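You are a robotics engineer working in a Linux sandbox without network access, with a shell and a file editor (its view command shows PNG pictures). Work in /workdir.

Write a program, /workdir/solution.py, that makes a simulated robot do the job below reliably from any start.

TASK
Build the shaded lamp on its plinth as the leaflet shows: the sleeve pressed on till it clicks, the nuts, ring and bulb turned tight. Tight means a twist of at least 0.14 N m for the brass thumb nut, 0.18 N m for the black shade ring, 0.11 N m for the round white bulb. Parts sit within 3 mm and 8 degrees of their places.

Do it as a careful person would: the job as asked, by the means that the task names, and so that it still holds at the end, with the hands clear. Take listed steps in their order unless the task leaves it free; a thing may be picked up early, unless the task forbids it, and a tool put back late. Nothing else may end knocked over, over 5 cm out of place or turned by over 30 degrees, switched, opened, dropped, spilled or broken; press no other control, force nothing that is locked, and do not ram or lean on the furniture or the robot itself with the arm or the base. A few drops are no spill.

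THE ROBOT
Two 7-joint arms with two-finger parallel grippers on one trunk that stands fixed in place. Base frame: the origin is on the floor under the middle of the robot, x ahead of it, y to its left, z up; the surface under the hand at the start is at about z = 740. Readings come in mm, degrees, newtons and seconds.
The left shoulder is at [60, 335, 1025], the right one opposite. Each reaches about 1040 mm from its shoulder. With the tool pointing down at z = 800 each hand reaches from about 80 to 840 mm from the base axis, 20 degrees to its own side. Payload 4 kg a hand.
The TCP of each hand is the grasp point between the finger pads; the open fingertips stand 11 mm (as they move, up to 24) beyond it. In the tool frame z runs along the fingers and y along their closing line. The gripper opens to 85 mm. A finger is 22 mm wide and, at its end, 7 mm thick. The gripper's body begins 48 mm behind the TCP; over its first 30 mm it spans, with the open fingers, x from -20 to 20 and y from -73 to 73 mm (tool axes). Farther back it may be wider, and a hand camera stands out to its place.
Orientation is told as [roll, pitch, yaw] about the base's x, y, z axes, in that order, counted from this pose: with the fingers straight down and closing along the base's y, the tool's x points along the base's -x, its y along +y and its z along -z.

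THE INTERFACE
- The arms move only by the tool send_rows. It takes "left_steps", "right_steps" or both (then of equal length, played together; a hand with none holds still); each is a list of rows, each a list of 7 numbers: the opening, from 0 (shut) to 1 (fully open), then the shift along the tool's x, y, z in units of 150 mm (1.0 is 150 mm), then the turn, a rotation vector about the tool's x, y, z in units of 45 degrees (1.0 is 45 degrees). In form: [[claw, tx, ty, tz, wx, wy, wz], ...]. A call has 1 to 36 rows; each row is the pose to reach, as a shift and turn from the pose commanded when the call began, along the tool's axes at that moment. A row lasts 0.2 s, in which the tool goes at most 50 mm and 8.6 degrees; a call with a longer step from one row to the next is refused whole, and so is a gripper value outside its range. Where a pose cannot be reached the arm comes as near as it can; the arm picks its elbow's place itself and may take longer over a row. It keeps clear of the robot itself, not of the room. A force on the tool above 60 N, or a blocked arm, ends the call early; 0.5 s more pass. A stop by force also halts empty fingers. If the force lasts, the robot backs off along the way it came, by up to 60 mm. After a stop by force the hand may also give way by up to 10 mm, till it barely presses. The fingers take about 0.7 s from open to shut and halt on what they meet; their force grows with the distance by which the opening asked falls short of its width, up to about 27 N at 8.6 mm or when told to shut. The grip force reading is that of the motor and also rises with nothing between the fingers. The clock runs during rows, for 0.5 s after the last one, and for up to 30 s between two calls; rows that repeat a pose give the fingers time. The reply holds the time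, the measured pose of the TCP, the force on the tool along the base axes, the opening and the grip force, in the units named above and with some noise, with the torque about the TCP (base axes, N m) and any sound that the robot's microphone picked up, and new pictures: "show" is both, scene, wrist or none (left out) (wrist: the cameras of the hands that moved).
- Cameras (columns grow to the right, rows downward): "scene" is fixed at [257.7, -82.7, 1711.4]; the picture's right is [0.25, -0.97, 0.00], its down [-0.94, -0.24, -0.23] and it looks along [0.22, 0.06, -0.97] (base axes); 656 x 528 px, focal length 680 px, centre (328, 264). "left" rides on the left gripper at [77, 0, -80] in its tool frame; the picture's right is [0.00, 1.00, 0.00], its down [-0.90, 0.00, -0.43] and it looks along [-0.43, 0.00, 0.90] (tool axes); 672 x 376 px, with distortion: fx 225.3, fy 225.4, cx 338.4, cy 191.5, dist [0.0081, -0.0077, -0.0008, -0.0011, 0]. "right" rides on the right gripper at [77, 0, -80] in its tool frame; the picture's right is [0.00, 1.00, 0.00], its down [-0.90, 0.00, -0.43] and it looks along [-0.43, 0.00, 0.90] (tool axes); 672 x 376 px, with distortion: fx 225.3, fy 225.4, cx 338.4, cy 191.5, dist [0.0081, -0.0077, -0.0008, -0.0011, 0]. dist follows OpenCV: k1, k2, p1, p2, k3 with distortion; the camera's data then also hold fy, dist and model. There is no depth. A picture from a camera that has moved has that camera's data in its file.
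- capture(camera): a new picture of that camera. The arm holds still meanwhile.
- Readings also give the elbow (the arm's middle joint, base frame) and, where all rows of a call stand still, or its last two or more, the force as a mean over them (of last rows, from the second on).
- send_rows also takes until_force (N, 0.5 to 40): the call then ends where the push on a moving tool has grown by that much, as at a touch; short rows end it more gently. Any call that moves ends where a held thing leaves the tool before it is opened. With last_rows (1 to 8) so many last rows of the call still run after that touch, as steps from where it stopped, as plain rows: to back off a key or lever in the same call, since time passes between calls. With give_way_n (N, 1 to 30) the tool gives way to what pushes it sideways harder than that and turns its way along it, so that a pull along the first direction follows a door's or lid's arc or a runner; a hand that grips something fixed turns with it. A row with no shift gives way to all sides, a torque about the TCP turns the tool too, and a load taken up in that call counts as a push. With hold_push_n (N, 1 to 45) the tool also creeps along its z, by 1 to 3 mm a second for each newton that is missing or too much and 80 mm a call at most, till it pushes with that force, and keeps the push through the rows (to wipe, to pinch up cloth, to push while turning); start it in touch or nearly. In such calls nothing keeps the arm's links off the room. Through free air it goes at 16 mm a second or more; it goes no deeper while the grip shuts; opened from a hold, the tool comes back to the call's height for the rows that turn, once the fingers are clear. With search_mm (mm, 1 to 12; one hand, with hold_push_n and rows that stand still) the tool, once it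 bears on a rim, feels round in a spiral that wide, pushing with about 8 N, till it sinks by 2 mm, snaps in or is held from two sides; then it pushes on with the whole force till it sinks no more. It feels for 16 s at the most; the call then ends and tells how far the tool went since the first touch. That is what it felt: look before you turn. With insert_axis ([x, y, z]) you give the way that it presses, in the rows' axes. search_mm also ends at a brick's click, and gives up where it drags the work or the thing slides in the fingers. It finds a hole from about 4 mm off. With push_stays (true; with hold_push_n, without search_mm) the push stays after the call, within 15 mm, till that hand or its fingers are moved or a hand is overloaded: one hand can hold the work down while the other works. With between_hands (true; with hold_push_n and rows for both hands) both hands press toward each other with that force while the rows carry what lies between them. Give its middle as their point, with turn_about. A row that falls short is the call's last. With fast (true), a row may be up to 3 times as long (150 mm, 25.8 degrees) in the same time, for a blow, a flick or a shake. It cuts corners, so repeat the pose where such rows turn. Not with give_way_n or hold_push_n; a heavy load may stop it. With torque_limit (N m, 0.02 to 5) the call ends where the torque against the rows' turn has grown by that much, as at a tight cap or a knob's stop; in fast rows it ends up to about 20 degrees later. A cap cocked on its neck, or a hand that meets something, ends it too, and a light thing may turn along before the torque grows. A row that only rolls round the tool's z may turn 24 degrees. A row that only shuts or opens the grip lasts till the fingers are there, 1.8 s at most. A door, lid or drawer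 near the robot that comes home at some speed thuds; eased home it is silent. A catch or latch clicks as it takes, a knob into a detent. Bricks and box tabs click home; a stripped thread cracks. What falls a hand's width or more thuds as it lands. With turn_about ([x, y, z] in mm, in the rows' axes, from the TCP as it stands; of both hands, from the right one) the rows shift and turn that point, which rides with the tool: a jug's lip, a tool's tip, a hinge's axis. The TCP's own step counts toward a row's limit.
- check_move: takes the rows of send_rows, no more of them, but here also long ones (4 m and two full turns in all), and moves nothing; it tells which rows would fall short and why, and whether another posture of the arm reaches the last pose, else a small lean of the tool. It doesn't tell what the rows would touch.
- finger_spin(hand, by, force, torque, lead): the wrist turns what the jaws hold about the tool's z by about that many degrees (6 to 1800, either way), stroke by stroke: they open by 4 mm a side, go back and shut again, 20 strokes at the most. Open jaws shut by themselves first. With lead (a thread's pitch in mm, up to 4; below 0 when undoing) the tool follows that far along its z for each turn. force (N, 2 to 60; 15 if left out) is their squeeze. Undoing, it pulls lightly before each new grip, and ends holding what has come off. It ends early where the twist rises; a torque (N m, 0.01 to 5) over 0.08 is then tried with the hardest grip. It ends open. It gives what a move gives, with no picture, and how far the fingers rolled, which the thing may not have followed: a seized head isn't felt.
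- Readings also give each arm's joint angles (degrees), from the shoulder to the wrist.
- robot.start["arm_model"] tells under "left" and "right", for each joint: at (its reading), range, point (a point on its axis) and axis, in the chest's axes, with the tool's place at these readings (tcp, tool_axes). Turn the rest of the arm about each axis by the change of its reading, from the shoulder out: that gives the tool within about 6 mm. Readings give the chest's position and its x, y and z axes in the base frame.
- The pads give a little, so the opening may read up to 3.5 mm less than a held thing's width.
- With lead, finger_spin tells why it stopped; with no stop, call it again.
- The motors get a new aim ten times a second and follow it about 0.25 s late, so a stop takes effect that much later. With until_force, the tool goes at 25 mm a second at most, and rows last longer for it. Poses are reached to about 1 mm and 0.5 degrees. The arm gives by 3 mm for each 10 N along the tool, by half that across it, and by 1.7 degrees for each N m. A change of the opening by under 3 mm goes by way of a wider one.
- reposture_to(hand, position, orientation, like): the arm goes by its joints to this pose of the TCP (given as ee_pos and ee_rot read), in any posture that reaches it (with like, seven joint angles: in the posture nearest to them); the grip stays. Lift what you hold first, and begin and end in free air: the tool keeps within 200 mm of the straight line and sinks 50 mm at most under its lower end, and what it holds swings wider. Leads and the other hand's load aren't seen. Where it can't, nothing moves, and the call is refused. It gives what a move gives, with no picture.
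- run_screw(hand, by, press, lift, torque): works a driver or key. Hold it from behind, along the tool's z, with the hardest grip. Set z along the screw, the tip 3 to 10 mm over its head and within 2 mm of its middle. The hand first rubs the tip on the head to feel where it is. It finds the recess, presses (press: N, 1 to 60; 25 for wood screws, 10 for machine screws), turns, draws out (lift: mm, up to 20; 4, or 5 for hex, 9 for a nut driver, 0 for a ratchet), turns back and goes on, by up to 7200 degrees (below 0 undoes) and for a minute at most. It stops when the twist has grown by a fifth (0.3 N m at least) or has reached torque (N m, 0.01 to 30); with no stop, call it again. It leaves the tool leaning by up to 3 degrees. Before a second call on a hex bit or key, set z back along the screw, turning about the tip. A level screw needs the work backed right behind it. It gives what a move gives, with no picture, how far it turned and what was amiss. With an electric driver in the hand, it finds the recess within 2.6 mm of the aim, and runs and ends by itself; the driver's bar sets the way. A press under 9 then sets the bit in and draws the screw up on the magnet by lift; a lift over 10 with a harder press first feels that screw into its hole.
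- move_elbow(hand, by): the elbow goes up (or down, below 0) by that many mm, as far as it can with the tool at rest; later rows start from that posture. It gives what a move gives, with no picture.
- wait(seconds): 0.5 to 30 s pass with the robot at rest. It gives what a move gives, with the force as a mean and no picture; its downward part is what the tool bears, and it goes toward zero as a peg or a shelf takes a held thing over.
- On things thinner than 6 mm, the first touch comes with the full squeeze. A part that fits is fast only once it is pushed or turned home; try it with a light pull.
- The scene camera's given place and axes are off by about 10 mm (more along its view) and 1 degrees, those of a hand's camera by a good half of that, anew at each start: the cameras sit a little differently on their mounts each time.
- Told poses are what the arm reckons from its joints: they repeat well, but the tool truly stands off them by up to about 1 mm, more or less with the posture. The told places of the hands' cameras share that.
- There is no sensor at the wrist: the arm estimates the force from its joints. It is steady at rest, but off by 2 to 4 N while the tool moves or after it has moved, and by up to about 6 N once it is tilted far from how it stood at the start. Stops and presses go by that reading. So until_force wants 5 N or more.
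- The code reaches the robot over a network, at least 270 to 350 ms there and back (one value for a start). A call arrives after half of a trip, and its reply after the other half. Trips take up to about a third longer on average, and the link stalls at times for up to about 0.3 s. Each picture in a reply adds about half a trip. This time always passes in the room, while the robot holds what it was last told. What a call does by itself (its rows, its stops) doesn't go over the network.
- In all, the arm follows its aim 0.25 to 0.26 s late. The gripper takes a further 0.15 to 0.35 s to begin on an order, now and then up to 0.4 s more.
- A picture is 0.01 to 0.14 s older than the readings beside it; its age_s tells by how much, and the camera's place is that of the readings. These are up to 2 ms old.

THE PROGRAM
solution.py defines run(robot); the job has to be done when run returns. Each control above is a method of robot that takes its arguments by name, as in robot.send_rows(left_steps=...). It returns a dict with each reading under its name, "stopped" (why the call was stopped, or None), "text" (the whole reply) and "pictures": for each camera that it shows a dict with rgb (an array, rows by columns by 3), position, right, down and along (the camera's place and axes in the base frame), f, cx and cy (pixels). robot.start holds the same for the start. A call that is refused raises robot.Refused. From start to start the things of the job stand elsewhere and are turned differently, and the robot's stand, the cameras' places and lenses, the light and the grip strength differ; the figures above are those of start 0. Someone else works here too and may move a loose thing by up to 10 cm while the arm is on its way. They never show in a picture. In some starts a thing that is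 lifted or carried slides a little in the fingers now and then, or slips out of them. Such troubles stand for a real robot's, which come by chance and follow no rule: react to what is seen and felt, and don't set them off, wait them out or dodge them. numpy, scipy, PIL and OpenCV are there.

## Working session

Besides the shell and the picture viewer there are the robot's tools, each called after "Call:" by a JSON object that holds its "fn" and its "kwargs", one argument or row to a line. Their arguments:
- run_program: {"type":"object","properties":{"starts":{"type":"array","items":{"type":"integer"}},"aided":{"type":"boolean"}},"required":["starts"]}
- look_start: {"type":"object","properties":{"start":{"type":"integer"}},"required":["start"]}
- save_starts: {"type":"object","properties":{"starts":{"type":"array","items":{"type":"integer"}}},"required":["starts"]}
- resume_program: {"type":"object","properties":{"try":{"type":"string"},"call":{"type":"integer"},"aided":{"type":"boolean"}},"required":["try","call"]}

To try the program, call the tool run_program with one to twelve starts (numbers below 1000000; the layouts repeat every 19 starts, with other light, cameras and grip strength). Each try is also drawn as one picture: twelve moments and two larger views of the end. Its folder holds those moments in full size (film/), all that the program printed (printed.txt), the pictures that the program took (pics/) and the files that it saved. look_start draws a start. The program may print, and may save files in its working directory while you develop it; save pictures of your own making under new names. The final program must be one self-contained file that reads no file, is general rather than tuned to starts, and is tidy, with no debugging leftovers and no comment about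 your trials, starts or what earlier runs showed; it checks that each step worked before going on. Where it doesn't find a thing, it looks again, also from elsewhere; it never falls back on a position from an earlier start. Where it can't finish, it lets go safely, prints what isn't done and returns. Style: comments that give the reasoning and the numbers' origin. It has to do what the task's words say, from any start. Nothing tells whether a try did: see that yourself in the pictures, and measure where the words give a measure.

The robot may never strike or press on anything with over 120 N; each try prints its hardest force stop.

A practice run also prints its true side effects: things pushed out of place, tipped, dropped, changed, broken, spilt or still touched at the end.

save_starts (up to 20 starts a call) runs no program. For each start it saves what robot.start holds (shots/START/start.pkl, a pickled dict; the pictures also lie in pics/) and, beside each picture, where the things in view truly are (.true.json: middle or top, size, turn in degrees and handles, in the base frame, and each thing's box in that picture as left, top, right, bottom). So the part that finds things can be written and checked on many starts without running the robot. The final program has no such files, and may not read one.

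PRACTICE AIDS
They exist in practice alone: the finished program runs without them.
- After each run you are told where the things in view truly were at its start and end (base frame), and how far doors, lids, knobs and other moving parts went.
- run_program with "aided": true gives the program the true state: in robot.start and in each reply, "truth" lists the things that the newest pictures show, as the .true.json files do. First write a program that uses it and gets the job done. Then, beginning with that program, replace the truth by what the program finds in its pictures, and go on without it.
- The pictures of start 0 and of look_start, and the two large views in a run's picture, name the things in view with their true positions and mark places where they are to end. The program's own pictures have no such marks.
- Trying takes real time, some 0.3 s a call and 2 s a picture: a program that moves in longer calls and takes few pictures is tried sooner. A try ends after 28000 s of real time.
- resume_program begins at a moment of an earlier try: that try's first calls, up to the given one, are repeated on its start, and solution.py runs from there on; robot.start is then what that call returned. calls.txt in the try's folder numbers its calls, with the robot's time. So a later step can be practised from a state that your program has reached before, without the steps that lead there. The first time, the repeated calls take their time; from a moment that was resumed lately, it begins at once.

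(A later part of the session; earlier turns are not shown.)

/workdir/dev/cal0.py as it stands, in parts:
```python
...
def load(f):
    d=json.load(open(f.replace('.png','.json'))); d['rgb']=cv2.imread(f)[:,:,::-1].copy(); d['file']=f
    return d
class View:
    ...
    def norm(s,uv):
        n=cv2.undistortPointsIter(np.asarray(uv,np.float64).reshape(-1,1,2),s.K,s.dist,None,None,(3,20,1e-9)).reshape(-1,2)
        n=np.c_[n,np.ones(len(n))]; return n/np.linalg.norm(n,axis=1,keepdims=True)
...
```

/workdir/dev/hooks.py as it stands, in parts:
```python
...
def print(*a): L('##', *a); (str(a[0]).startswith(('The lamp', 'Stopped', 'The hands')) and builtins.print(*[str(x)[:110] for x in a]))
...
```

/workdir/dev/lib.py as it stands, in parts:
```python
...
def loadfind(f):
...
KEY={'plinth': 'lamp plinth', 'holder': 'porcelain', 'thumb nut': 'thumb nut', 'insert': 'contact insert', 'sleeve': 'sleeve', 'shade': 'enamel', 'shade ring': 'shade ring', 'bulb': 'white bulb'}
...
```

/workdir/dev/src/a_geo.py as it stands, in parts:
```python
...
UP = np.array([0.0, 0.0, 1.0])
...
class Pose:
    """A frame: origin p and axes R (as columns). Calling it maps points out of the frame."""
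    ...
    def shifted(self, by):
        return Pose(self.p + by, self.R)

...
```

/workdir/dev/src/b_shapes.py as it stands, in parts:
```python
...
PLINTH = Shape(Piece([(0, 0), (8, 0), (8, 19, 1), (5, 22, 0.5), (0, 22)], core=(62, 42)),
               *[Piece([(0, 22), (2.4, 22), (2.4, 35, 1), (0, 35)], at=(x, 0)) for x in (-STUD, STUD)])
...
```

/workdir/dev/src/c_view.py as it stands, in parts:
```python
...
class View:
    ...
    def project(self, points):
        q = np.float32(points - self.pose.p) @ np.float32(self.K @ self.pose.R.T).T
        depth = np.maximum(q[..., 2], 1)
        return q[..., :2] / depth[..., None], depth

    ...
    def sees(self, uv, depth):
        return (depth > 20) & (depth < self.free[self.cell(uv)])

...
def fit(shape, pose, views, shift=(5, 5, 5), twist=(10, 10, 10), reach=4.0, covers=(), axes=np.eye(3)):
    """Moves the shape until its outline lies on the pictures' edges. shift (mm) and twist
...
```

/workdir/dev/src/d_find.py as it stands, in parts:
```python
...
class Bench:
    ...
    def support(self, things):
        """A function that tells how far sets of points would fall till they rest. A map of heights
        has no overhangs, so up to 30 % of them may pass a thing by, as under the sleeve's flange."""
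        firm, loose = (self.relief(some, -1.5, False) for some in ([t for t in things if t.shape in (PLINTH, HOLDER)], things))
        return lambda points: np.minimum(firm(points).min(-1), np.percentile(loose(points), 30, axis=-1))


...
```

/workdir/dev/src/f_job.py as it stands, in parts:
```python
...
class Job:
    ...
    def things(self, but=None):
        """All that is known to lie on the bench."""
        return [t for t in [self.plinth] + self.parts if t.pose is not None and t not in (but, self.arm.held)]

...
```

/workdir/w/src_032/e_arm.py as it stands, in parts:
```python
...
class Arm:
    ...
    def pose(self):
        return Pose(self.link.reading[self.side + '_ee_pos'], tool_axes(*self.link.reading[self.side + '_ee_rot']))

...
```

```bash
cd /workdir && cp -r dev/src w/src_033 && cat > w/q10.py <<'E'
exec(open('/workdir/dev/lib.py').read())
fs=sorted(glob.glob('/workdir/runs/03[23]*/find_*.pkl'))
rows=[]
for f in fs:
    d=pickle.load(open(f,'rb'))
    if d['part'] not in (1,2,3): continue
    j,p,V,T=loadfind(f); was,p.pose=p.pose,None
    if was is None: continue
    ts=[t for t in T if KEY[p.name] in t['name']]
    if not ts: continue
    t=min(ts,key=lambda t:np.linalg.norm(was(p.shape.middle)-t['centre']))
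    if t['tilt'] not in (0,180): continue
    shape=p.shape; others=j.things(); fall=j.bench.support(others); c=np.array(t['centre'],float)
    near=sorted((v for v in V if v.sees(*v.project(c))),key=lambda v:np.linalg.norm(v.pose.p-c))[:6]
    if len(near)<2: continue
    covers=[o for o in others if o.shape is not PLINTH]; out=[]
    for sign in (1,-1):
        R=j.bench.board.R*[sign,1,sign]; pose=Pose(c-R@shape.middle,R); pose=pose.shifted(-fall(pose(shape.rims))*UP); z0=pose.p[2]
        a=fit(shape,pose,near,(3,3,0.3),(0.01,)*3,3,covers)
        b=max((fit(shape,a[0].shifted(h*UP),near,(3,3,3),(0.01,)*3,3,covers) for h in (-2.5,0,2.5)),key=lambda f:f[1])
        out.append((a[1],a[2]/len(near),b[1],b[0].p[2]-z0))
    if t['tilt']==180: out=out[::-1]
    rows.append((p.name,t['tilt'],out))
    print(f.split('start')[1][:-4].ljust(14),p.name[:6],t['tilt'],'true: fixed %.2f n %.0f free %.2f dz %.1f'%out[0],'| wrong: fixed %.2f n %.0f free %.2f dz %.1f'%out[1],'  <<<' if out[0][0]<out[1][0]+0.03 else '')
E
time python w/q10.py
```

```text
140/find_164   thumb  0 true: fixed 0.66 n 86 free 0.67 dz 0.3 | wrong: fixed 0.37 n 115 free 0.38 dz 1.2 
140/find_180   thumb  0 true: fixed 0.70 n 90 free 0.70 dz 0.4 | wrong: fixed 0.46 n 121 free 0.49 dz 2.6 
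140/find_187   thumb  0 true: fixed 0.74 n 87 free 0.74 dz -0.4 | wrong: fixed 0.41 n 116 free 0.40 dz 1.3 
140/find_490   thumb  0 true: fixed 0.58 n 87 free 0.59 dz -0.0 | wrong: fixed 0.31 n 114 free 0.33 dz 3.2 
140/find_506   thumb  0 true: fixed 0.66 n 88 free 0.65 dz -0.2 | wrong: fixed 0.41 n 118 free 0.42 dz 1.9 
140/find_513   thumb  0 true: fixed 0.63 n 85 free 0.63 dz -0.2 | wrong: fixed 0.28 n 114 free 0.35 dz 1.3 
140/find_549   insert 0 true: fixed 0.61 n 150 free 0.62 dz 0.1 | wrong: fixed 0.45 n 84 free 0.50 dz -1.9 
140/find_591   insert 0 true: fixed 0.80 n 151 free 0.81 dz 1.0 | wrong: fixed 0.73 n 84 free 0.76 dz -1.2 
140/find_607   insert 180 true: fixed 0.80 n 38 free 0.83 dz -2.0 | wrong: fixed 0.42 n 72 free 0.42 dz 0.6 
140/find_614   insert 180 true: fixed 0.63 n 84 free 0.63 dz -0.1 | wrong: fixed 0.23 n 150 free 0.38 dz 2.0 
140/find_621   insert 180 true: fixed 0.63 n 83 free 0.66 dz -1.6 | wrong: fixed 0.36 n 150 free 0.36 dz 0.1 
140/find_628   insert 180 true: fixed 0.64 n 82 free 0.66 dz -1.1 | wrong: fixed 0.35 n 149 free 0.36 dz 0.9 
140/find_635   insert 180 true: fixed 0.65 n 93 free 0.65 dz 0.4 | wrong: fixed 0.29 n 152 free 0.49 dz 2.6 
140/find_644   insert 180 true: fixed 0.65 n 91 free 0.66 dz -0.5 | wrong: fixed 0.37 n 151 free 0.44 dz 1.8 
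140/find_653   insert 180 true: fixed 0.67 n 91 free 0.68 dz -0.3 | wrong: fixed 0.26 n 151 free 0.45 dz 1.9 
140/find_662   insert 180 true: fixed 0.65 n 91 free 0.66 dz -0.6 | wrong: fixed 0.39 n 151 free 0.45 dz 1.7 
140/find_671   insert 180 true: fixed 0.65 n 91 free 0.66 dz -0.5 | wrong: fixed 0.38 n 151 free 0.45 dz 1.8 
140/find_680   insert 180 true: fixed 0.66 n 91 free 0.67 dz -0.4 | wrong: fixed 0.28 n 151 free 0.46 dz 1.9 
140/find_689   insert 180 true: fixed 0.66 n 91 free 0.66 dz -0.2 | wrong: fixed 0.25 n 151 free 0.44 dz 2.1 
140/find_698   insert 180 true: fixed 0.67 n 91 free 0.67 dz -0.5 | wrong: fixed 0.41 n 151 free 0.45 dz 1.8 
140/find_707   insert 180 true: fixed 0.67 n 91 free 0.67 dz -0.3 | wrong: fixed 0.27 n 151 free 0.45 dz 2.0 
140/find_716   insert 180 true: fixed 0.68 n 91 free 0.68 dz -0.2 | wrong: fixed 0.33 n 151 free 0.46 dz 2.1 
140/find_725   insert 180 true: fixed 0.68 n 91 free 0.68 dz -0.4 | wrong: fixed 0.29 n 151 free 0.46 dz 1.9 
140/find_734   insert 180 true: fixed 0.67 n 91 free 0.67 dz -0.2 | wrong: fixed 0.25 n 151 free 0.46 dz 2.1 
140/find_743   insert 180 true: fixed 0.65 n 91 free 0.65 dz -0.3 | wrong: fixed 0.31 n 151 free 0.44 dz 1.9 
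140/find_752   insert 180 true: fixed 0.66 n 92 free 0.66 dz -0.4 | wrong: fixed 0.26 n 151 free 0.44 dz 1.9 
140/find_761   insert 180 true: fixed 0.66 n 91 free 0.66 dz -0.4 | wrong: fixed 0.37 n 151 free 0.45 dz 1.9 
140/find_770   insert 180 true: fixed 0.67 n 91 free 0.67 dz -0.4 | wrong: fixed 0.31 n 151 free 0.46 dz 1.8 
140/find_779   insert 180 true: fixed 0.67 n 92 free 0.68 dz -0.3 | wrong: fixed 0.29 n 151 free 0.46 dz 1.9 
140/find_788   insert 180 true: fixed 0.68 n 91 free 0.68 dz -0.5 | wrong: fixed 0.38 n 151 free 0.46 dz 1.7 
140/find_797   insert 180 true: fixed 0.67 n 91 free 0.67 dz -0.1 | wrong: fixed 0.25 n 151 free 0.46 dz 2.2 
140/find_806   insert 180 true: fixed 0.66 n 91 free 0.67 dz -0.3 | wrong: fixed 0.23 n 151 free 0.45 dz 2.0 
140/find_815   insert 180 true: fixed 0.68 n 91 free 0.68 dz -0.4 | wrong: fixed 0.36 n 151 free 0.46 dz 1.9 
140/find_824   insert 180 true: fixed 0.66 n 91 free 0.66 dz -0.5 | wrong: fixed 0.38 n 151 free 0.45 dz 1.8 
140/find_833   insert 180 true: fixed 0.66 n 91 free 0.66 dz -0.3 | wrong: fixed 0.37 n 151 free 0.45 dz 2.0 
140/find_842   insert 180 true: fixed 0.67 n 91 free 0.67 dz -0.4 | wrong: fixed 0.27 n 151 free 0.46 dz 1.9 
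140/find_851   insert 180 true: fixed 0.65 n 91 free 0.66 dz -0.3 | wrong: fixed 0.36 n 151 free 0.44 dz 1.9 
140/find_860   insert 180 true: fixed 0.68 n 91 free 0.68 dz -0.4 | wrong: fixed 0.36 n 151 free 0.46 dz 1.9 
143/find_112   thumb  0 true: fixed 0.67 n 86 free 0.68 dz 0.1 | wrong: fixed 0.33 n 116 free 0.36 dz 2.9 
143/find_128   thumb  0 true: fixed 0.63 n 88 free 0.64 dz 0.4 | wrong: fixed 0.41 n 119 free 0.43 dz 2.4 
143/find_135   thumb  0 true: fixed 0.63 n 88 free 0.64 dz 0.3 | wrong: fixed 0.38 n 118 free 0.37 dz 1.5 
143/find_245   thumb  0 true: fixed 0.66 n 85 free 0.67 dz 0.3 | wrong: fixed 0.30 n 114 free 0.34 dz 3.4 
143/find_261   thumb  0 true: fixed 0.63 n 88 free 0.64 dz 0.8 | wrong: fixed 0.35 n 118 free 0.40 dz 3.3 
143/find_268   thumb  0 true: fixed 0.67 n 86 free 0.69 dz 0.4 | wrong: fixed 0.34 n 115 free 0.35 dz 2.4 
143/find_304   insert 0 true: fixed 0.68 n 150 free 0.71 dz 1.5 | wrong: fixed 0.66 n 83 free 0.66 dz -0.4   <<<
143/find_320   insert 0 true: fixed 0.71 n 147 free 0.73 dz 1.6 | wrong: fixed 0.70 n 80 free 0.70 dz -0.3   <<<
143/find_327   insert 0 true: fixed 0.69 n 148 free 0.70 dz 1.1 | wrong: fixed 0.64 n 81 free 0.66 dz -0.7 
143/find_343   insert 180 true: fixed 0.75 n 62 free 0.76 dz -0.5 | wrong: fixed 0.35 n 127 free 0.38 dz 1.5 
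143/find_350   insert 180 true: fixed 0.68 n 78 free 0.68 dz -0.0 | wrong: fixed 0.33 n 145 free 0.37 dz 2.0 
143/find_357   insert 180 true: fixed 0.51 n 67 free 0.51 dz 0.5 | wrong: fixed 0.17 n 117 free 0.33 dz 2.8 
143/find_364   insert 180 true: fixed 0.69 n 77 free 0.69 dz -0.1 | wrong: fixed 0.33 n 144 free 0.37 dz 2.0 
143/find_371   insert 180 true: fixed 0.48 n 69 free 0.49 dz 0.4 | wrong: fixed 0.18 n 118 free 0.32 dz 2.8 
143/find_380   insert 180 true: fixed 0.71 n 76 free 0.72 dz 0.2 | wrong: fixed 0.32 n 142 free 0.38 dz 2.2 
143/find_387   insert 180 true: fixed 0.53 n 69 free 0.54 dz 0.5 | wrong: fixed 0.15 n 123 free 0.34 dz 2.8 
143/find_394   insert 180 true: fixed 0.76 n 72 free 0.77 dz -0.4 | wrong: fixed 0.37 n 139 free 0.40 dz 1.6 
143/find_401   insert 180 true: fixed 0.75 n 56 free 0.76 dz -0.2 | wrong: fixed 0.34 n 112 free 0.38 dz 1.7 
143/find_409   insert 180 true: fixed 0.74 n 54 free 0.75 dz -0.5 | wrong: fixed 0.34 n 112 free 0.37 dz 1.6 
143/find_417   insert 180 true: fixed 0.75 n 54 free 0.76 dz -0.1 | wrong: fixed 0.31 n 111 free 0.37 dz 1.9 
143/find_425   insert 180 true: fixed 0.73 n 54 free 0.74 dz -0.1 | wrong: fixed 0.32 n 111 free 0.36 dz 1.9 
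143/find_433   insert 180 true: fixed 0.77 n 54 free 0.78 dz 0.0 | wrong: fixed 0.32 n 111 free 0.37 dz 2.0 
146/find_112   thumb  0 true: fixed 0.76 n 90 free 0.77 dz 0.6 | wrong: fixed 0.44 n 120 free 0.50 dz 2.4 
146/find_119   thumb  0 true: fixed 0.74 n 86 free 0.76 dz 1.1 | wrong: fixed 0.20 n 114 free 0.23 dz -3.2 
146/find_296   thumb  0 true: fixed 0.75 n 86 free 0.76 dz 0.2 | wrong: fixed 0.35 n 114 free 0.40 dz 3.7 
146/find_336   thumb  0 true: fixed 0.74 n 86 free 0.75 dz 0.6 | wrong: fixed 0.35 n 114 free 0.39 dz 4.1 
146/find_372   insert 0 true: fixed 0.82 n 150 free 0.83 dz 1.0 | wrong: fixed 0.74 n 83 free 0.77 dz -1.2 
146/find_388   insert 180 true: fixed 0.74 n 83 free 0.74 dz -0.3 | wrong: fixed 0.40 n 150 free 0.42 dz 1.7 
146/find_397   insert 180 true: fixed 0.54 n 86 free 0.55 dz -0.2 | wrong: fixed 0.32 n 151 free 0.36 dz 2.2 
146/find_404   insert 180 true: fixed 0.66 n 83 free 0.67 dz -0.4 | wrong: fixed 0.35 n 150 free 0.37 dz 1.6 
146/find_412   insert 180 true: fixed 0.59 n 90 free 0.59 dz 0.2 | wrong: fixed 0.21 n 151 free 0.39 dz 2.5 
146/find_448   insert 0 true: fixed 0.46 n 151 free 0.76 dz 1.5 | wrong: fixed 0.31 n 84 free 0.71 dz -0.6 
146/find_464   insert 180 true: fixed 0.75 n 57 free 0.77 dz -1.1 | wrong: fixed 0.41 n 109 free 0.42 dz 0.8 
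146/find_471   insert 180 true: fixed 0.54 n 89 free 0.54 dz 0.5 | wrong: fixed 0.36 n 141 free 0.41 dz 2.2 
146/find_478   insert 180 true: fixed 0.67 n 39 free 0.67 dz -0.2 | wrong: fixed 0.31 n 70 free 0.39 dz 2.0 
146/find_485   insert 180 true: fixed 0.77 n 79 free 0.77 dz -0.2 | wrong: fixed 0.35 n 139 free 0.40 dz 1.8 
146/find_492   insert 180 true: fixed 0.64 n 35 free 0.63 dz 0.4 | wrong: fixed 0.30 n 61 free 0.40 dz 2.6 
146/find_500   insert 180 true: fixed 0.79 n 45 free 0.80 dz -0.7 | wrong: fixed 0.43 n 84 free 0.45 dz 1.4 
146/find_508   insert 180 true: fixed 0.76 n 45 free 0.77 dz -0.6 | wrong: fixed 0.41 n 83 free 0.43 dz 1.3 
146/find_516   insert 180 true: fixed 0.78 n 45 free 0.78 dz -0.8 | wrong: fixed 0.40 n 83 free 0.44 dz 1.3 
146/find_524   insert 180 true: fixed 0.79 n 45 free 0.81 dz -0.7 | wrong: fixed 0.45 n 82 free 0.47 dz 1.2 
146/find_532   insert 180 true: fixed 0.77 n 45 free 0.77 dz -0.1 | wrong: fixed 0.28 n 84 free 0.45 dz 1.8 
146/find_96    thumb  0 true: fixed 0.72 n 85 free 0.72 dz 0.2 | wrong: fixed 0.27 n 114 free 0.35 dz 3.6 
147/find_131   thumb  0 true: fixed 0.74 n 85 free 0.74 dz 0.4 | wrong: fixed 0.32 n 114 free 0.37 dz 3.5 
147/find_147   thumb  0 true: fixed 0.73 n 85 free 0.74 dz 0.4 | wrong: fixed 0.32 n 114 free 0.39 dz 3.4 
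147/find_154   thumb  0 true: fixed 0.66 n 79 free 0.68 dz 0.7 | wrong: fixed 0.32 n 102 free 0.33 dz 0.9 
147/find_171   thumb  0 true: fixed 0.72 n 81 free 0.74 dz 1.0 | wrong: fixed 0.31 n 108 free 0.39 dz 4.5 
147/find_178   thumb  0 true: fixed 0.72 n 85 free 0.74 dz 0.7 | wrong: fixed 0.32 n 114 free 0.38 dz 3.8 
147/find_314   thumb  0 true: fixed 0.64 n 85 free 0.64 dz 0.5 | wrong: fixed 0.35 n 114 free 0.35 dz 0.9 
147/find_330   thumb  0 true: fixed 0.68 n 88 free 0.69 dz -0.0 | wrong: fixed 0.42 n 118 free 0.43 dz 1.6 
147/find_337   thumb  0 true: fixed 0.62 n 79 free 0.65 dz 1.0 | wrong: fixed 0.32 n 103 free 0.34 dz 1.3 
147/find_373   insert 0 true: fixed 0.70 n 150 free 0.71 dz 0.9 | wrong: fixed 0.59 n 83 free 0.63 dz -1.4 
147/find_431   insert 0 true: fixed 0.79 n 150 free 0.80 dz 1.1 | wrong: fixed 0.73 n 83 free 0.76 dz -1.2 
147/find_490   insert 0 true: fixed 0.80 n 150 free 0.81 dz 1.0 | wrong: fixed 0.74 n 83 free 0.76 dz -1.2 
153/find_164   thumb  0 true: fixed 0.61 n 86 free 0.62 dz 0.4 | wrong: fixed 0.29 n 114 free 0.32 dz 3.1 
153/find_260   insert 0 true: fixed 0.70 n 150 free 0.71 dz 1.1 | wrong: fixed 0.65 n 83 free 0.67 dz -1.0 
153/find_71    thumb  0 true: fixed 0.70 n 85 free 0.71 dz -0.0 | wrong: fixed 0.36 n 114 free 0.37 dz 1.4 
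156/find_217   thumb  0 true: fixed 0.77 n 86 free 0.77 dz 0.4 | wrong: fixed 0.34 n 114 free 0.42 dz 3.9 
156/find_311   insert 0 true: fixed 0.68 n 150 free 0.69 dz 1.0 | wrong: fixed 0.66 n 83 free 0.71 dz -1.6   <<<
156/find_73    thumb  0 true: fixed 0.68 n 86 free 0.70 dz 0.8 | wrong: fixed 0.35 n 115 free 0.36 dz 1.7 
156/find_88    thumb  0 true: fixed 0.71 n 90 free 0.73 dz 0.9 | wrong: fixed 0.42 n 122 free 0.47 dz 3.7 
156/find_95    thumb  0 true: fixed 0.73 n 86 free 0.74 dz -0.1 | wrong: fixed 0.37 n 116 free 0.41 dz 2.6 
157/find_72    thumb  0 true: fixed 0.65 n 85 free 0.66 dz 0.5 | wrong: fixed 0.26 n 114 free 0.34 dz 3.6 
159/find_246   thumb  0 true: fixed 0.72 n 85 free 0.73 dz 0.2 | wrong: fixed 0.44 n 116 free 0.46 dz 2.1 
159/find_374   insert 0 true: fixed 0.58 n 150 free 0.58 dz 0.5 | wrong: fixed 0.36 n 83 free 0.46 dz -3.6 
159/find_71    thumb  0 true: fixed 0.60 n 86 free 0.60 dz -0.1 | wrong: fixed 0.35 n 116 free 0.35 dz 0.6 
161/find_261   insert 0 true: fixed 0.61 n 150 free 0.63 dz 1.4 | wrong: fixed 0.49 n 83 free 0.51 dz -1.0 
161/find_72    thumb  0 true: fixed 0.76 n 85 free 0.77 dz 0.3 | wrong: fixed 0.34 n 114 free 0.39 dz 3.3 
163/find_193   thumb  0 true: fixed 0.72 n 86 free 0.72 dz 0.1 | wrong: fixed 0.35 n 115 free 0.36 dz 2.9 
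163/find_289   insert 0 true: fixed 0.78 n 150 free 0.78 dz 0.5 | wrong: fixed 0.67 n 83 free 0.72 dz -1.7 
163/find_73    thumb  0 true: fixed 0.73 n 86 free 0.74 dz 0.2 | wrong: fixed 0.37 n 114 free 0.39 dz 2.9 
164/find_178   thumb  180 true: fixed 0.52 n 125 free 0.52 dz 0.5 | wrong: fixed 0.49 n 92 free 0.61 dz -2.8   <<<
164/find_185   thumb  180 true: fixed 0.59 n 115 free 0.59 dz 0.2 | wrong: fixed 0.47 n 86 free 0.55 dz -3.0 
164/find_194   thumb  180 true: fixed 0.52 n 125 free 0.54 dz 0.7 | wrong: fixed 0.52 n 92 free 0.63 dz -2.7   <<<
164/find_73    thumb  0 true: fixed 0.74 n 89 free 0.73 dz -0.0 | wrong: fixed 0.42 n 118 free 0.42 dz 1.4 
165/find_191   thumb  0 true: fixed 0.71 n 86 free 0.71 dz 0.0 | wrong: fixed 0.35 n 115 free 0.37 dz 2.7 
165/find_287   insert 0 true: fixed 0.69 n 150 free 0.70 dz 1.0 | wrong: fixed 0.67 n 83 free 0.69 dz -1.2   <<<
165/find_72    thumb  0 true: fixed 0.74 n 85 free 0.74 dz -0.2 | wrong: fixed 0.34 n 113 free 0.37 dz 2.7 
166/find_167   thumb  0 true: fixed 0.68 n 86 free 0.69 dz 0.3 | wrong: fixed 0.37 n 116 free 0.37 dz 1.1 
166/find_261   insert 0 true: fixed 0.72 n 150 free 0.72 dz 0.8 | wrong: fixed 0.61 n 83 free 0.67 dz -1.6 
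166/find_72    thumb  0 true: fixed 0.76 n 86 free 0.76 dz 0.5 | wrong: fixed 0.33 n 116 free 0.39 dz 3.5 
167/find_177   thumb  0 true: fixed 0.64 n 86 free 0.64 dz 0.1 | wrong: fixed 0.31 n 115 free 0.32 dz 0.6 
167/find_80    thumb  0 true: fixed 0.73 n 85 free 0.74 dz 0.6 | wrong: fixed 0.34 n 113 free 0.37 dz 3.8 
169/find_118   thumb  0 true: fixed 0.71 n 86 free 0.71 dz 0.3 | wrong: fixed 0.39 n 116 free 0.40 dz 2.8 
169/find_276   thumb  0 true: fixed 0.70 n 86 free 0.70 dz 0.6 | wrong: fixed 0.32 n 114 free 0.38 dz 4.1 
169/find_373   insert 0 true: fixed 0.56 n 150 free 0.58 dz 1.3 | wrong: fixed 0.55 n 83 free 0.56 dz -0.6   <<<
170/find_166   thumb  0 true: fixed 0.71 n 85 free 0.72 dz 0.7 | wrong: fixed 0.30 n 114 free 0.37 dz 4.0 
170/find_263   insert 0 true: fixed 0.68 n 150 free 0.69 dz 0.9 | wrong: fixed 0.56 n 83 free 0.58 dz -1.2 
170/find_71    thumb  0 true: fixed 0.61 n 86 free 0.61 dz 0.3 | wrong: fixed 0.33 n 114 free 0.34 dz 1.7 
real	0m52.626s
user	0m51.722s
sys	0m0.656s
```

```bash
cd /workdir && cat w/pops.py; python w/pops.py 033 bulb | cut -c1-200 | head -70
```

```text
import re,glob,sys
for f in sorted(glob.glob(f'runs/{sys.argv[1]}_start*/log.txt')):
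    on=False; out=[]
    for l in open(f):
        if '> screw '+sys.argv[2] in l: on=True; out.append('|'); prev=None
        if '< screw' in l or '! screw' in l: on=False
        m=re.match(r' *\d+/ *\d+ +(\d+) ([LR]) (\d+) +(f\d+)? *\[(.*?)\] \[(.*?)\] F \[(.*?)\] Tz (\S+) w (\S+) (\S+)',l)
        if on and m:
            n=int(m[3]); w=float(m[9]); g=float(m[10]); pop='pop' in l
            if g>0.45 or pop: out.append(('%s%.1f'%('c' if n==1 else 's%d:'%n if n!=25 else 'S',g))+('*POP*' if pop else ''))
    print(f.split('/')[1][-3:],' '.join(out))
153 
156 | c2.6 S2.6*POP* | c1.5 S1.5 c2.6 S2.7 c3.1 s12:3.6 c6.8 s4:6.6 s2:6.2 c2.0 s9:2.4 c9.0 s4:8.4 s2:8.5
157 
159 | c0.9 S0.8*POP* | c1.8*POP* S0.6
161 | c1.4 S1.8*POP* | c2.7 S2.3 c3.1 S3.0 c1.5 s9:1.4 c8.7 s4:8.7 s2:8.5 c33.2 c3.0 s9:4.0 c10.3 s4:11.0 s2:10.2
163 | c3.4*POP* S3.4 | c2.3*POP* S1.8 | c2.7 S2.8 c1.4 S1.6 c3.2 s20:2.4 c7.3 s4:6.3 s2:6.6 c2.3 s9:2.5 c10.9 s4:10.1 s2:10.5
164 
165 | c3.1 S3.2 c1.6 S1.2 c2.7 S2.4*POP* | c3.6 s6:2.3 c6.8 s4:6.3 s2:6.6 c1.8 s9:1.8*POP* | c5.5 s4:5.1 s2:5.2
166 | c1.8 S2.6*POP* | c2.5 S2.1 c3.5 S2.9 c1.5 s5:1.8 c7.7 s4:7.4 s2:7.9 c2.2 s9:33.2 c9.8 s4:10.0 s2:9.4
167 | c2.5 S2.2 c2.3 S2.7 c3.1 S3.3 c0.9 s5:1.7 c0.2*POP* | c8.6 s4:8.5 s2:9.0
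169 | c3.6 S2.5 c2.5 S2.6 c2.0 S3.0 c3.0 s5:2.6 c0.8 c11.8 s4:12.2 s2:11.9
170 | c4.2 S4.4*POP* | c5.0 S3.8*POP* | c2.8 S3.0*POP* | c7.8 S3.8*POP*
```

```bash
cd /workdir && for r in 039 040 041 042; do echo == $r; grep -v pic runs/${r}_start170/log.txt | cut -c1-170 | head -14; done
```

```text
== 039
 929/   0 VARIANT 0
 930/   1    1 L 1  [476.1, -89.2, 876.0] [0.1, -0.1, -73.2] F [0.2, 0.2, 0.1] Tz 0.03 w 52.0 0.0 j []  
 931/   2    2 L 1  [476.1, -89.8, 873.1] [0.0, 0.0, -73.2] F [0.4, 0.6, 1.1] Tz -0.05 w 52.0 0.0 j []  
 933/   4    3 L 1  [476.0, -89.9, 873.7] [0.0, 0.0, -73.2] F [0.2, 0.1, 1.5] Tz -0.05 w 44.9 1.1 j []  
 936/  13    4 L 14  [476.3, -89.7, 871.8] [0.0, -0.2, 119.5] F [-0.2, -0.2, 0.7] Tz -0.05 w 44.9 2.4 j []  
 938/  15    5 L 1  [476.2, -89.7, 871.8] [0.1, -0.2, 119.6] F [0.3, -0.2, 0.8] Tz -0.05 w 44.9 1.8 j []  
 940/  23    6 L 10  [476.2, -89.6, 873.1] [0.1, -0.2, -120.2] F [-0.4, 0.7, 0.7] Tz -0.02 w 44.9 2.8 j []  
 943/  29    7 L 10  [476.1, -89.7, 872.2] [0.2, -0.2, 119.8] F [0.3, 0.0, 1.3] Tz -0.04 w 44.9 2.3 j []  
 943/  29 OFF (0, -1) 0 12 True True [476.2, -89.6, 873.1] [476.1, -89.7, 872.2] 2.3
 944/  32    8 L 1  [476.0, -89.7, 872.2] [0.1, -0.3, 119.9] F [0.9, 0.0, 1.2] Tz -0.09 w 44.9 1.9 j []  
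 947/  39    9 L 10  [475.8, -89.8, 873.2] [0.2, 0.1, -120.2] F [-0.1, -0.2, -0.3] Tz 0.03 w 44.9 2.1 j []  
 950/  45    10 L 10  [475.8, -89.6, 872.1] [-0.1, -0.3, 119.5] F [-1.0, 0.3, 2.0] Tz -0.16 w 44.9 2.0 j []  
 950/  45 OFF (0, -1) 0.35 12 True True [475.8, -89.8, 873.2] [475.8, -89.6, 872.1] 2.0
 951/  48    11 L 1  [476.0, -89.7, 872.1] [0.0, -0.4, 119.7] F [-2.7, 1.5, 2.4] Tz -0.12 w 44.9 2.3 j []  
== 040
 929/   0 VARIANT 1
 930/   1    1 L 1  [476.1, -89.2, 876.0] [0.1, -0.1, -73.2] F [0.2, 0.2, 0.1] Tz 0.03 w 52.0 0.0 j []  
 931/   2    2 L 1  [476.1, -89.8, 873.2] [0.0, 0.0, -73.2] F [0.5, 0.4, 1.1] Tz -0.05 w 52.0 0.0 j []  
 933/   4    3 L 1  [476.0, -89.9, 873.5] [0.0, 0.0, -73.2] F [0.1, -0.1, 1.4] Tz -0.06 w 44.9 2.3 j []  
 936/  11    4 L 14  [476.0, -89.7, 871.8] [0.0, -0.2, 119.5] F [-0.2, -0.3, 0.6] Tz -0.06 w 44.9 2.5 j []  
 938/  13    5 L 1  [475.9, -89.7, 871.7] [0.0, -0.2, 119.6] F [0.3, -0.4, 0.8] Tz -0.05 w 44.9 2.4 j []  
 940/  20    6 L 10  [476.2, -89.7, 872.8] [0.1, -0.2, -120.2] F [-0.4, 0.7, 0.7] Tz -0.02 w 44.9 1.8 j []  
 943/  27    7 L 10  [476.1, -89.8, 871.9] [0.2, -0.2, 119.8] F [0.3, 0.1, 1.2] Tz -0.04 w 44.9 1.8 j []  
 943/  27 OFF (0, 1) 0 12 True True [476.2, -89.7, 872.8] [476.1, -89.8, 871.9] 1.8
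 944/  29    8 L 1  [476.1, -89.8, 871.9] [0.1, -0.3, 119.9] F [0.9, 0.1, 1.2] Tz -0.08 w 44.9 2.7 j []  
 947/  34    9 L 10  [475.9, -89.8, 873.2] [0.1, 0.0, -120.2] F [-0.1, -0.2, -0.5] Tz 0.03 w 44.9 2.4 j []  
 950/  40    10 L 10  [476.1, -89.6, 871.8] [0.1, -0.1, 119.4] F [-0.8, -0.1, 1.6] Tz -0.06 w 44.9 2.3 j []  
 950/  40 OFF (0, 1) 0.35 12 True True [475.9, -89.8, 873.2] [476.1, -89.6, 871.8] 2.3
 951/  42    11 L 1  [476.1, -89.7, 871.8] [0.1, -0.1, 119.6] F [-0.7, 0.0, 1.9] Tz -0.09 w 44.9 2.3 j []  
== 041
 929/   0 VARIANT 2
 930/   1    1 L 1  [476.1, -89.2, 876.0] [0.1, -0.1, -73.2] F [0.2, 0.2, 0.1] Tz 0.03 w 52.0 0.0 j []  
 931/   2    2 L 1  [476.1, -89.8, 873.1] [0.0, 0.0, -73.2] F [0.4, 0.6, 1.1] Tz -0.05 w 52.0 0.0 j []  
 933/   4    3 L 1  [476.0, -89.9, 873.7] [0.0, 0.0, -73.2] F [0.2, 0.1, 1.5] Tz -0.05 w 44.9 1.1 j []  
 938/  15    4 L 22  [476.0, -89.7, 871.1] [-0.1, -0.2, 29.7] F [-0.5, 0.3, 2.1] Tz -0.02 w 44.9 2.4 j []  
 939/  17    5 L 1  [476.1, -89.7, 871.1] [-0.1, -0.2, 29.8] F [-0.5, 0.4, 1.8] Tz -0.07 w 44.9 1.6 j []  
 942/  23    6 L 10  [475.8, -89.7, 872.1] [0.2, -0.1, 149.7] F [0.3, 1.3, 0.8] Tz -0.08 w 44.9 1.8 j []  
 945/  29    7 L 10  [476.3, -89.7, 871.2] [0.2, 0.1, 29.7] F [-0.2, 0.1, 0.7] Tz -0.13 w 44.9 1.9 j []  
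 945/  29 OFF (-1, 0) 0 12 True True [475.8, -89.7, 872.1] [476.3, -89.7, 871.2] 1.9
 946/  31    8 L 1  [476.3, -89.7, 871.2] [0.2, 0.1, 29.8] F [0.3, -0.2, 0.3] Tz -0.13 w 44.9 2.1 j []  
 949/  36    9 L 10  [475.5, -89.8, 872.1] [-0.1, -0.1, 149.7] F [0.3, 0.3, 0.4] Tz -0.16 w 44.9 2.2 j []  
 952/  42    10 L 10  [476.2, -89.6, 871.1] [0.1, 0.2, 29.4] F [0.0, -0.5, 1.1] Tz 0.08 w 44.9 2.0 j []  
 952/  42 OFF (-1, 0) 0.35 12 True True [475.5, -89.8, 872.1] [476.2, -89.6, 871.1] 2.0
 953/  44    11 L 1  [475.9, -89.5, 871.2] [0.1, 0.1, 29.7] F [3.2, -0.6, 1.2] Tz 0.09 w 44.9 2.2 j []  
== 042
 929/   0 VARIANT 0
 930/   1    1 L 1  [476.7, -89.8, 876.3] [0.1, -0.1, -73.2] F [0.0, 0.1, -0.3] Tz 0.02 w 52.0 0.0 j []  
 931/   2    2 L 1  [475.7, -89.5, 873.9] [0.0, 0.0, -73.2] F [0.6, 0.5, 1.0] Tz -0.08 w 52.0 0.0 j []  
 933/   5    3 L 1  [476.0, -89.6, 874.1] [0.0, 0.1, -73.2] F [-1.1, 2.4, 1.4] Tz -0.02 w 44.9 5.1 j []  
 937/  15    4 L 14  [475.9, -89.6, 872.4] [-0.1, -0.3, 119.5] F [0.5, -1.0, 1.3] Tz -0.1 w 44.9 4.5 j []  ['heard: pop']
 937/  15 aim error median [0.2  0.3  0.18]
```

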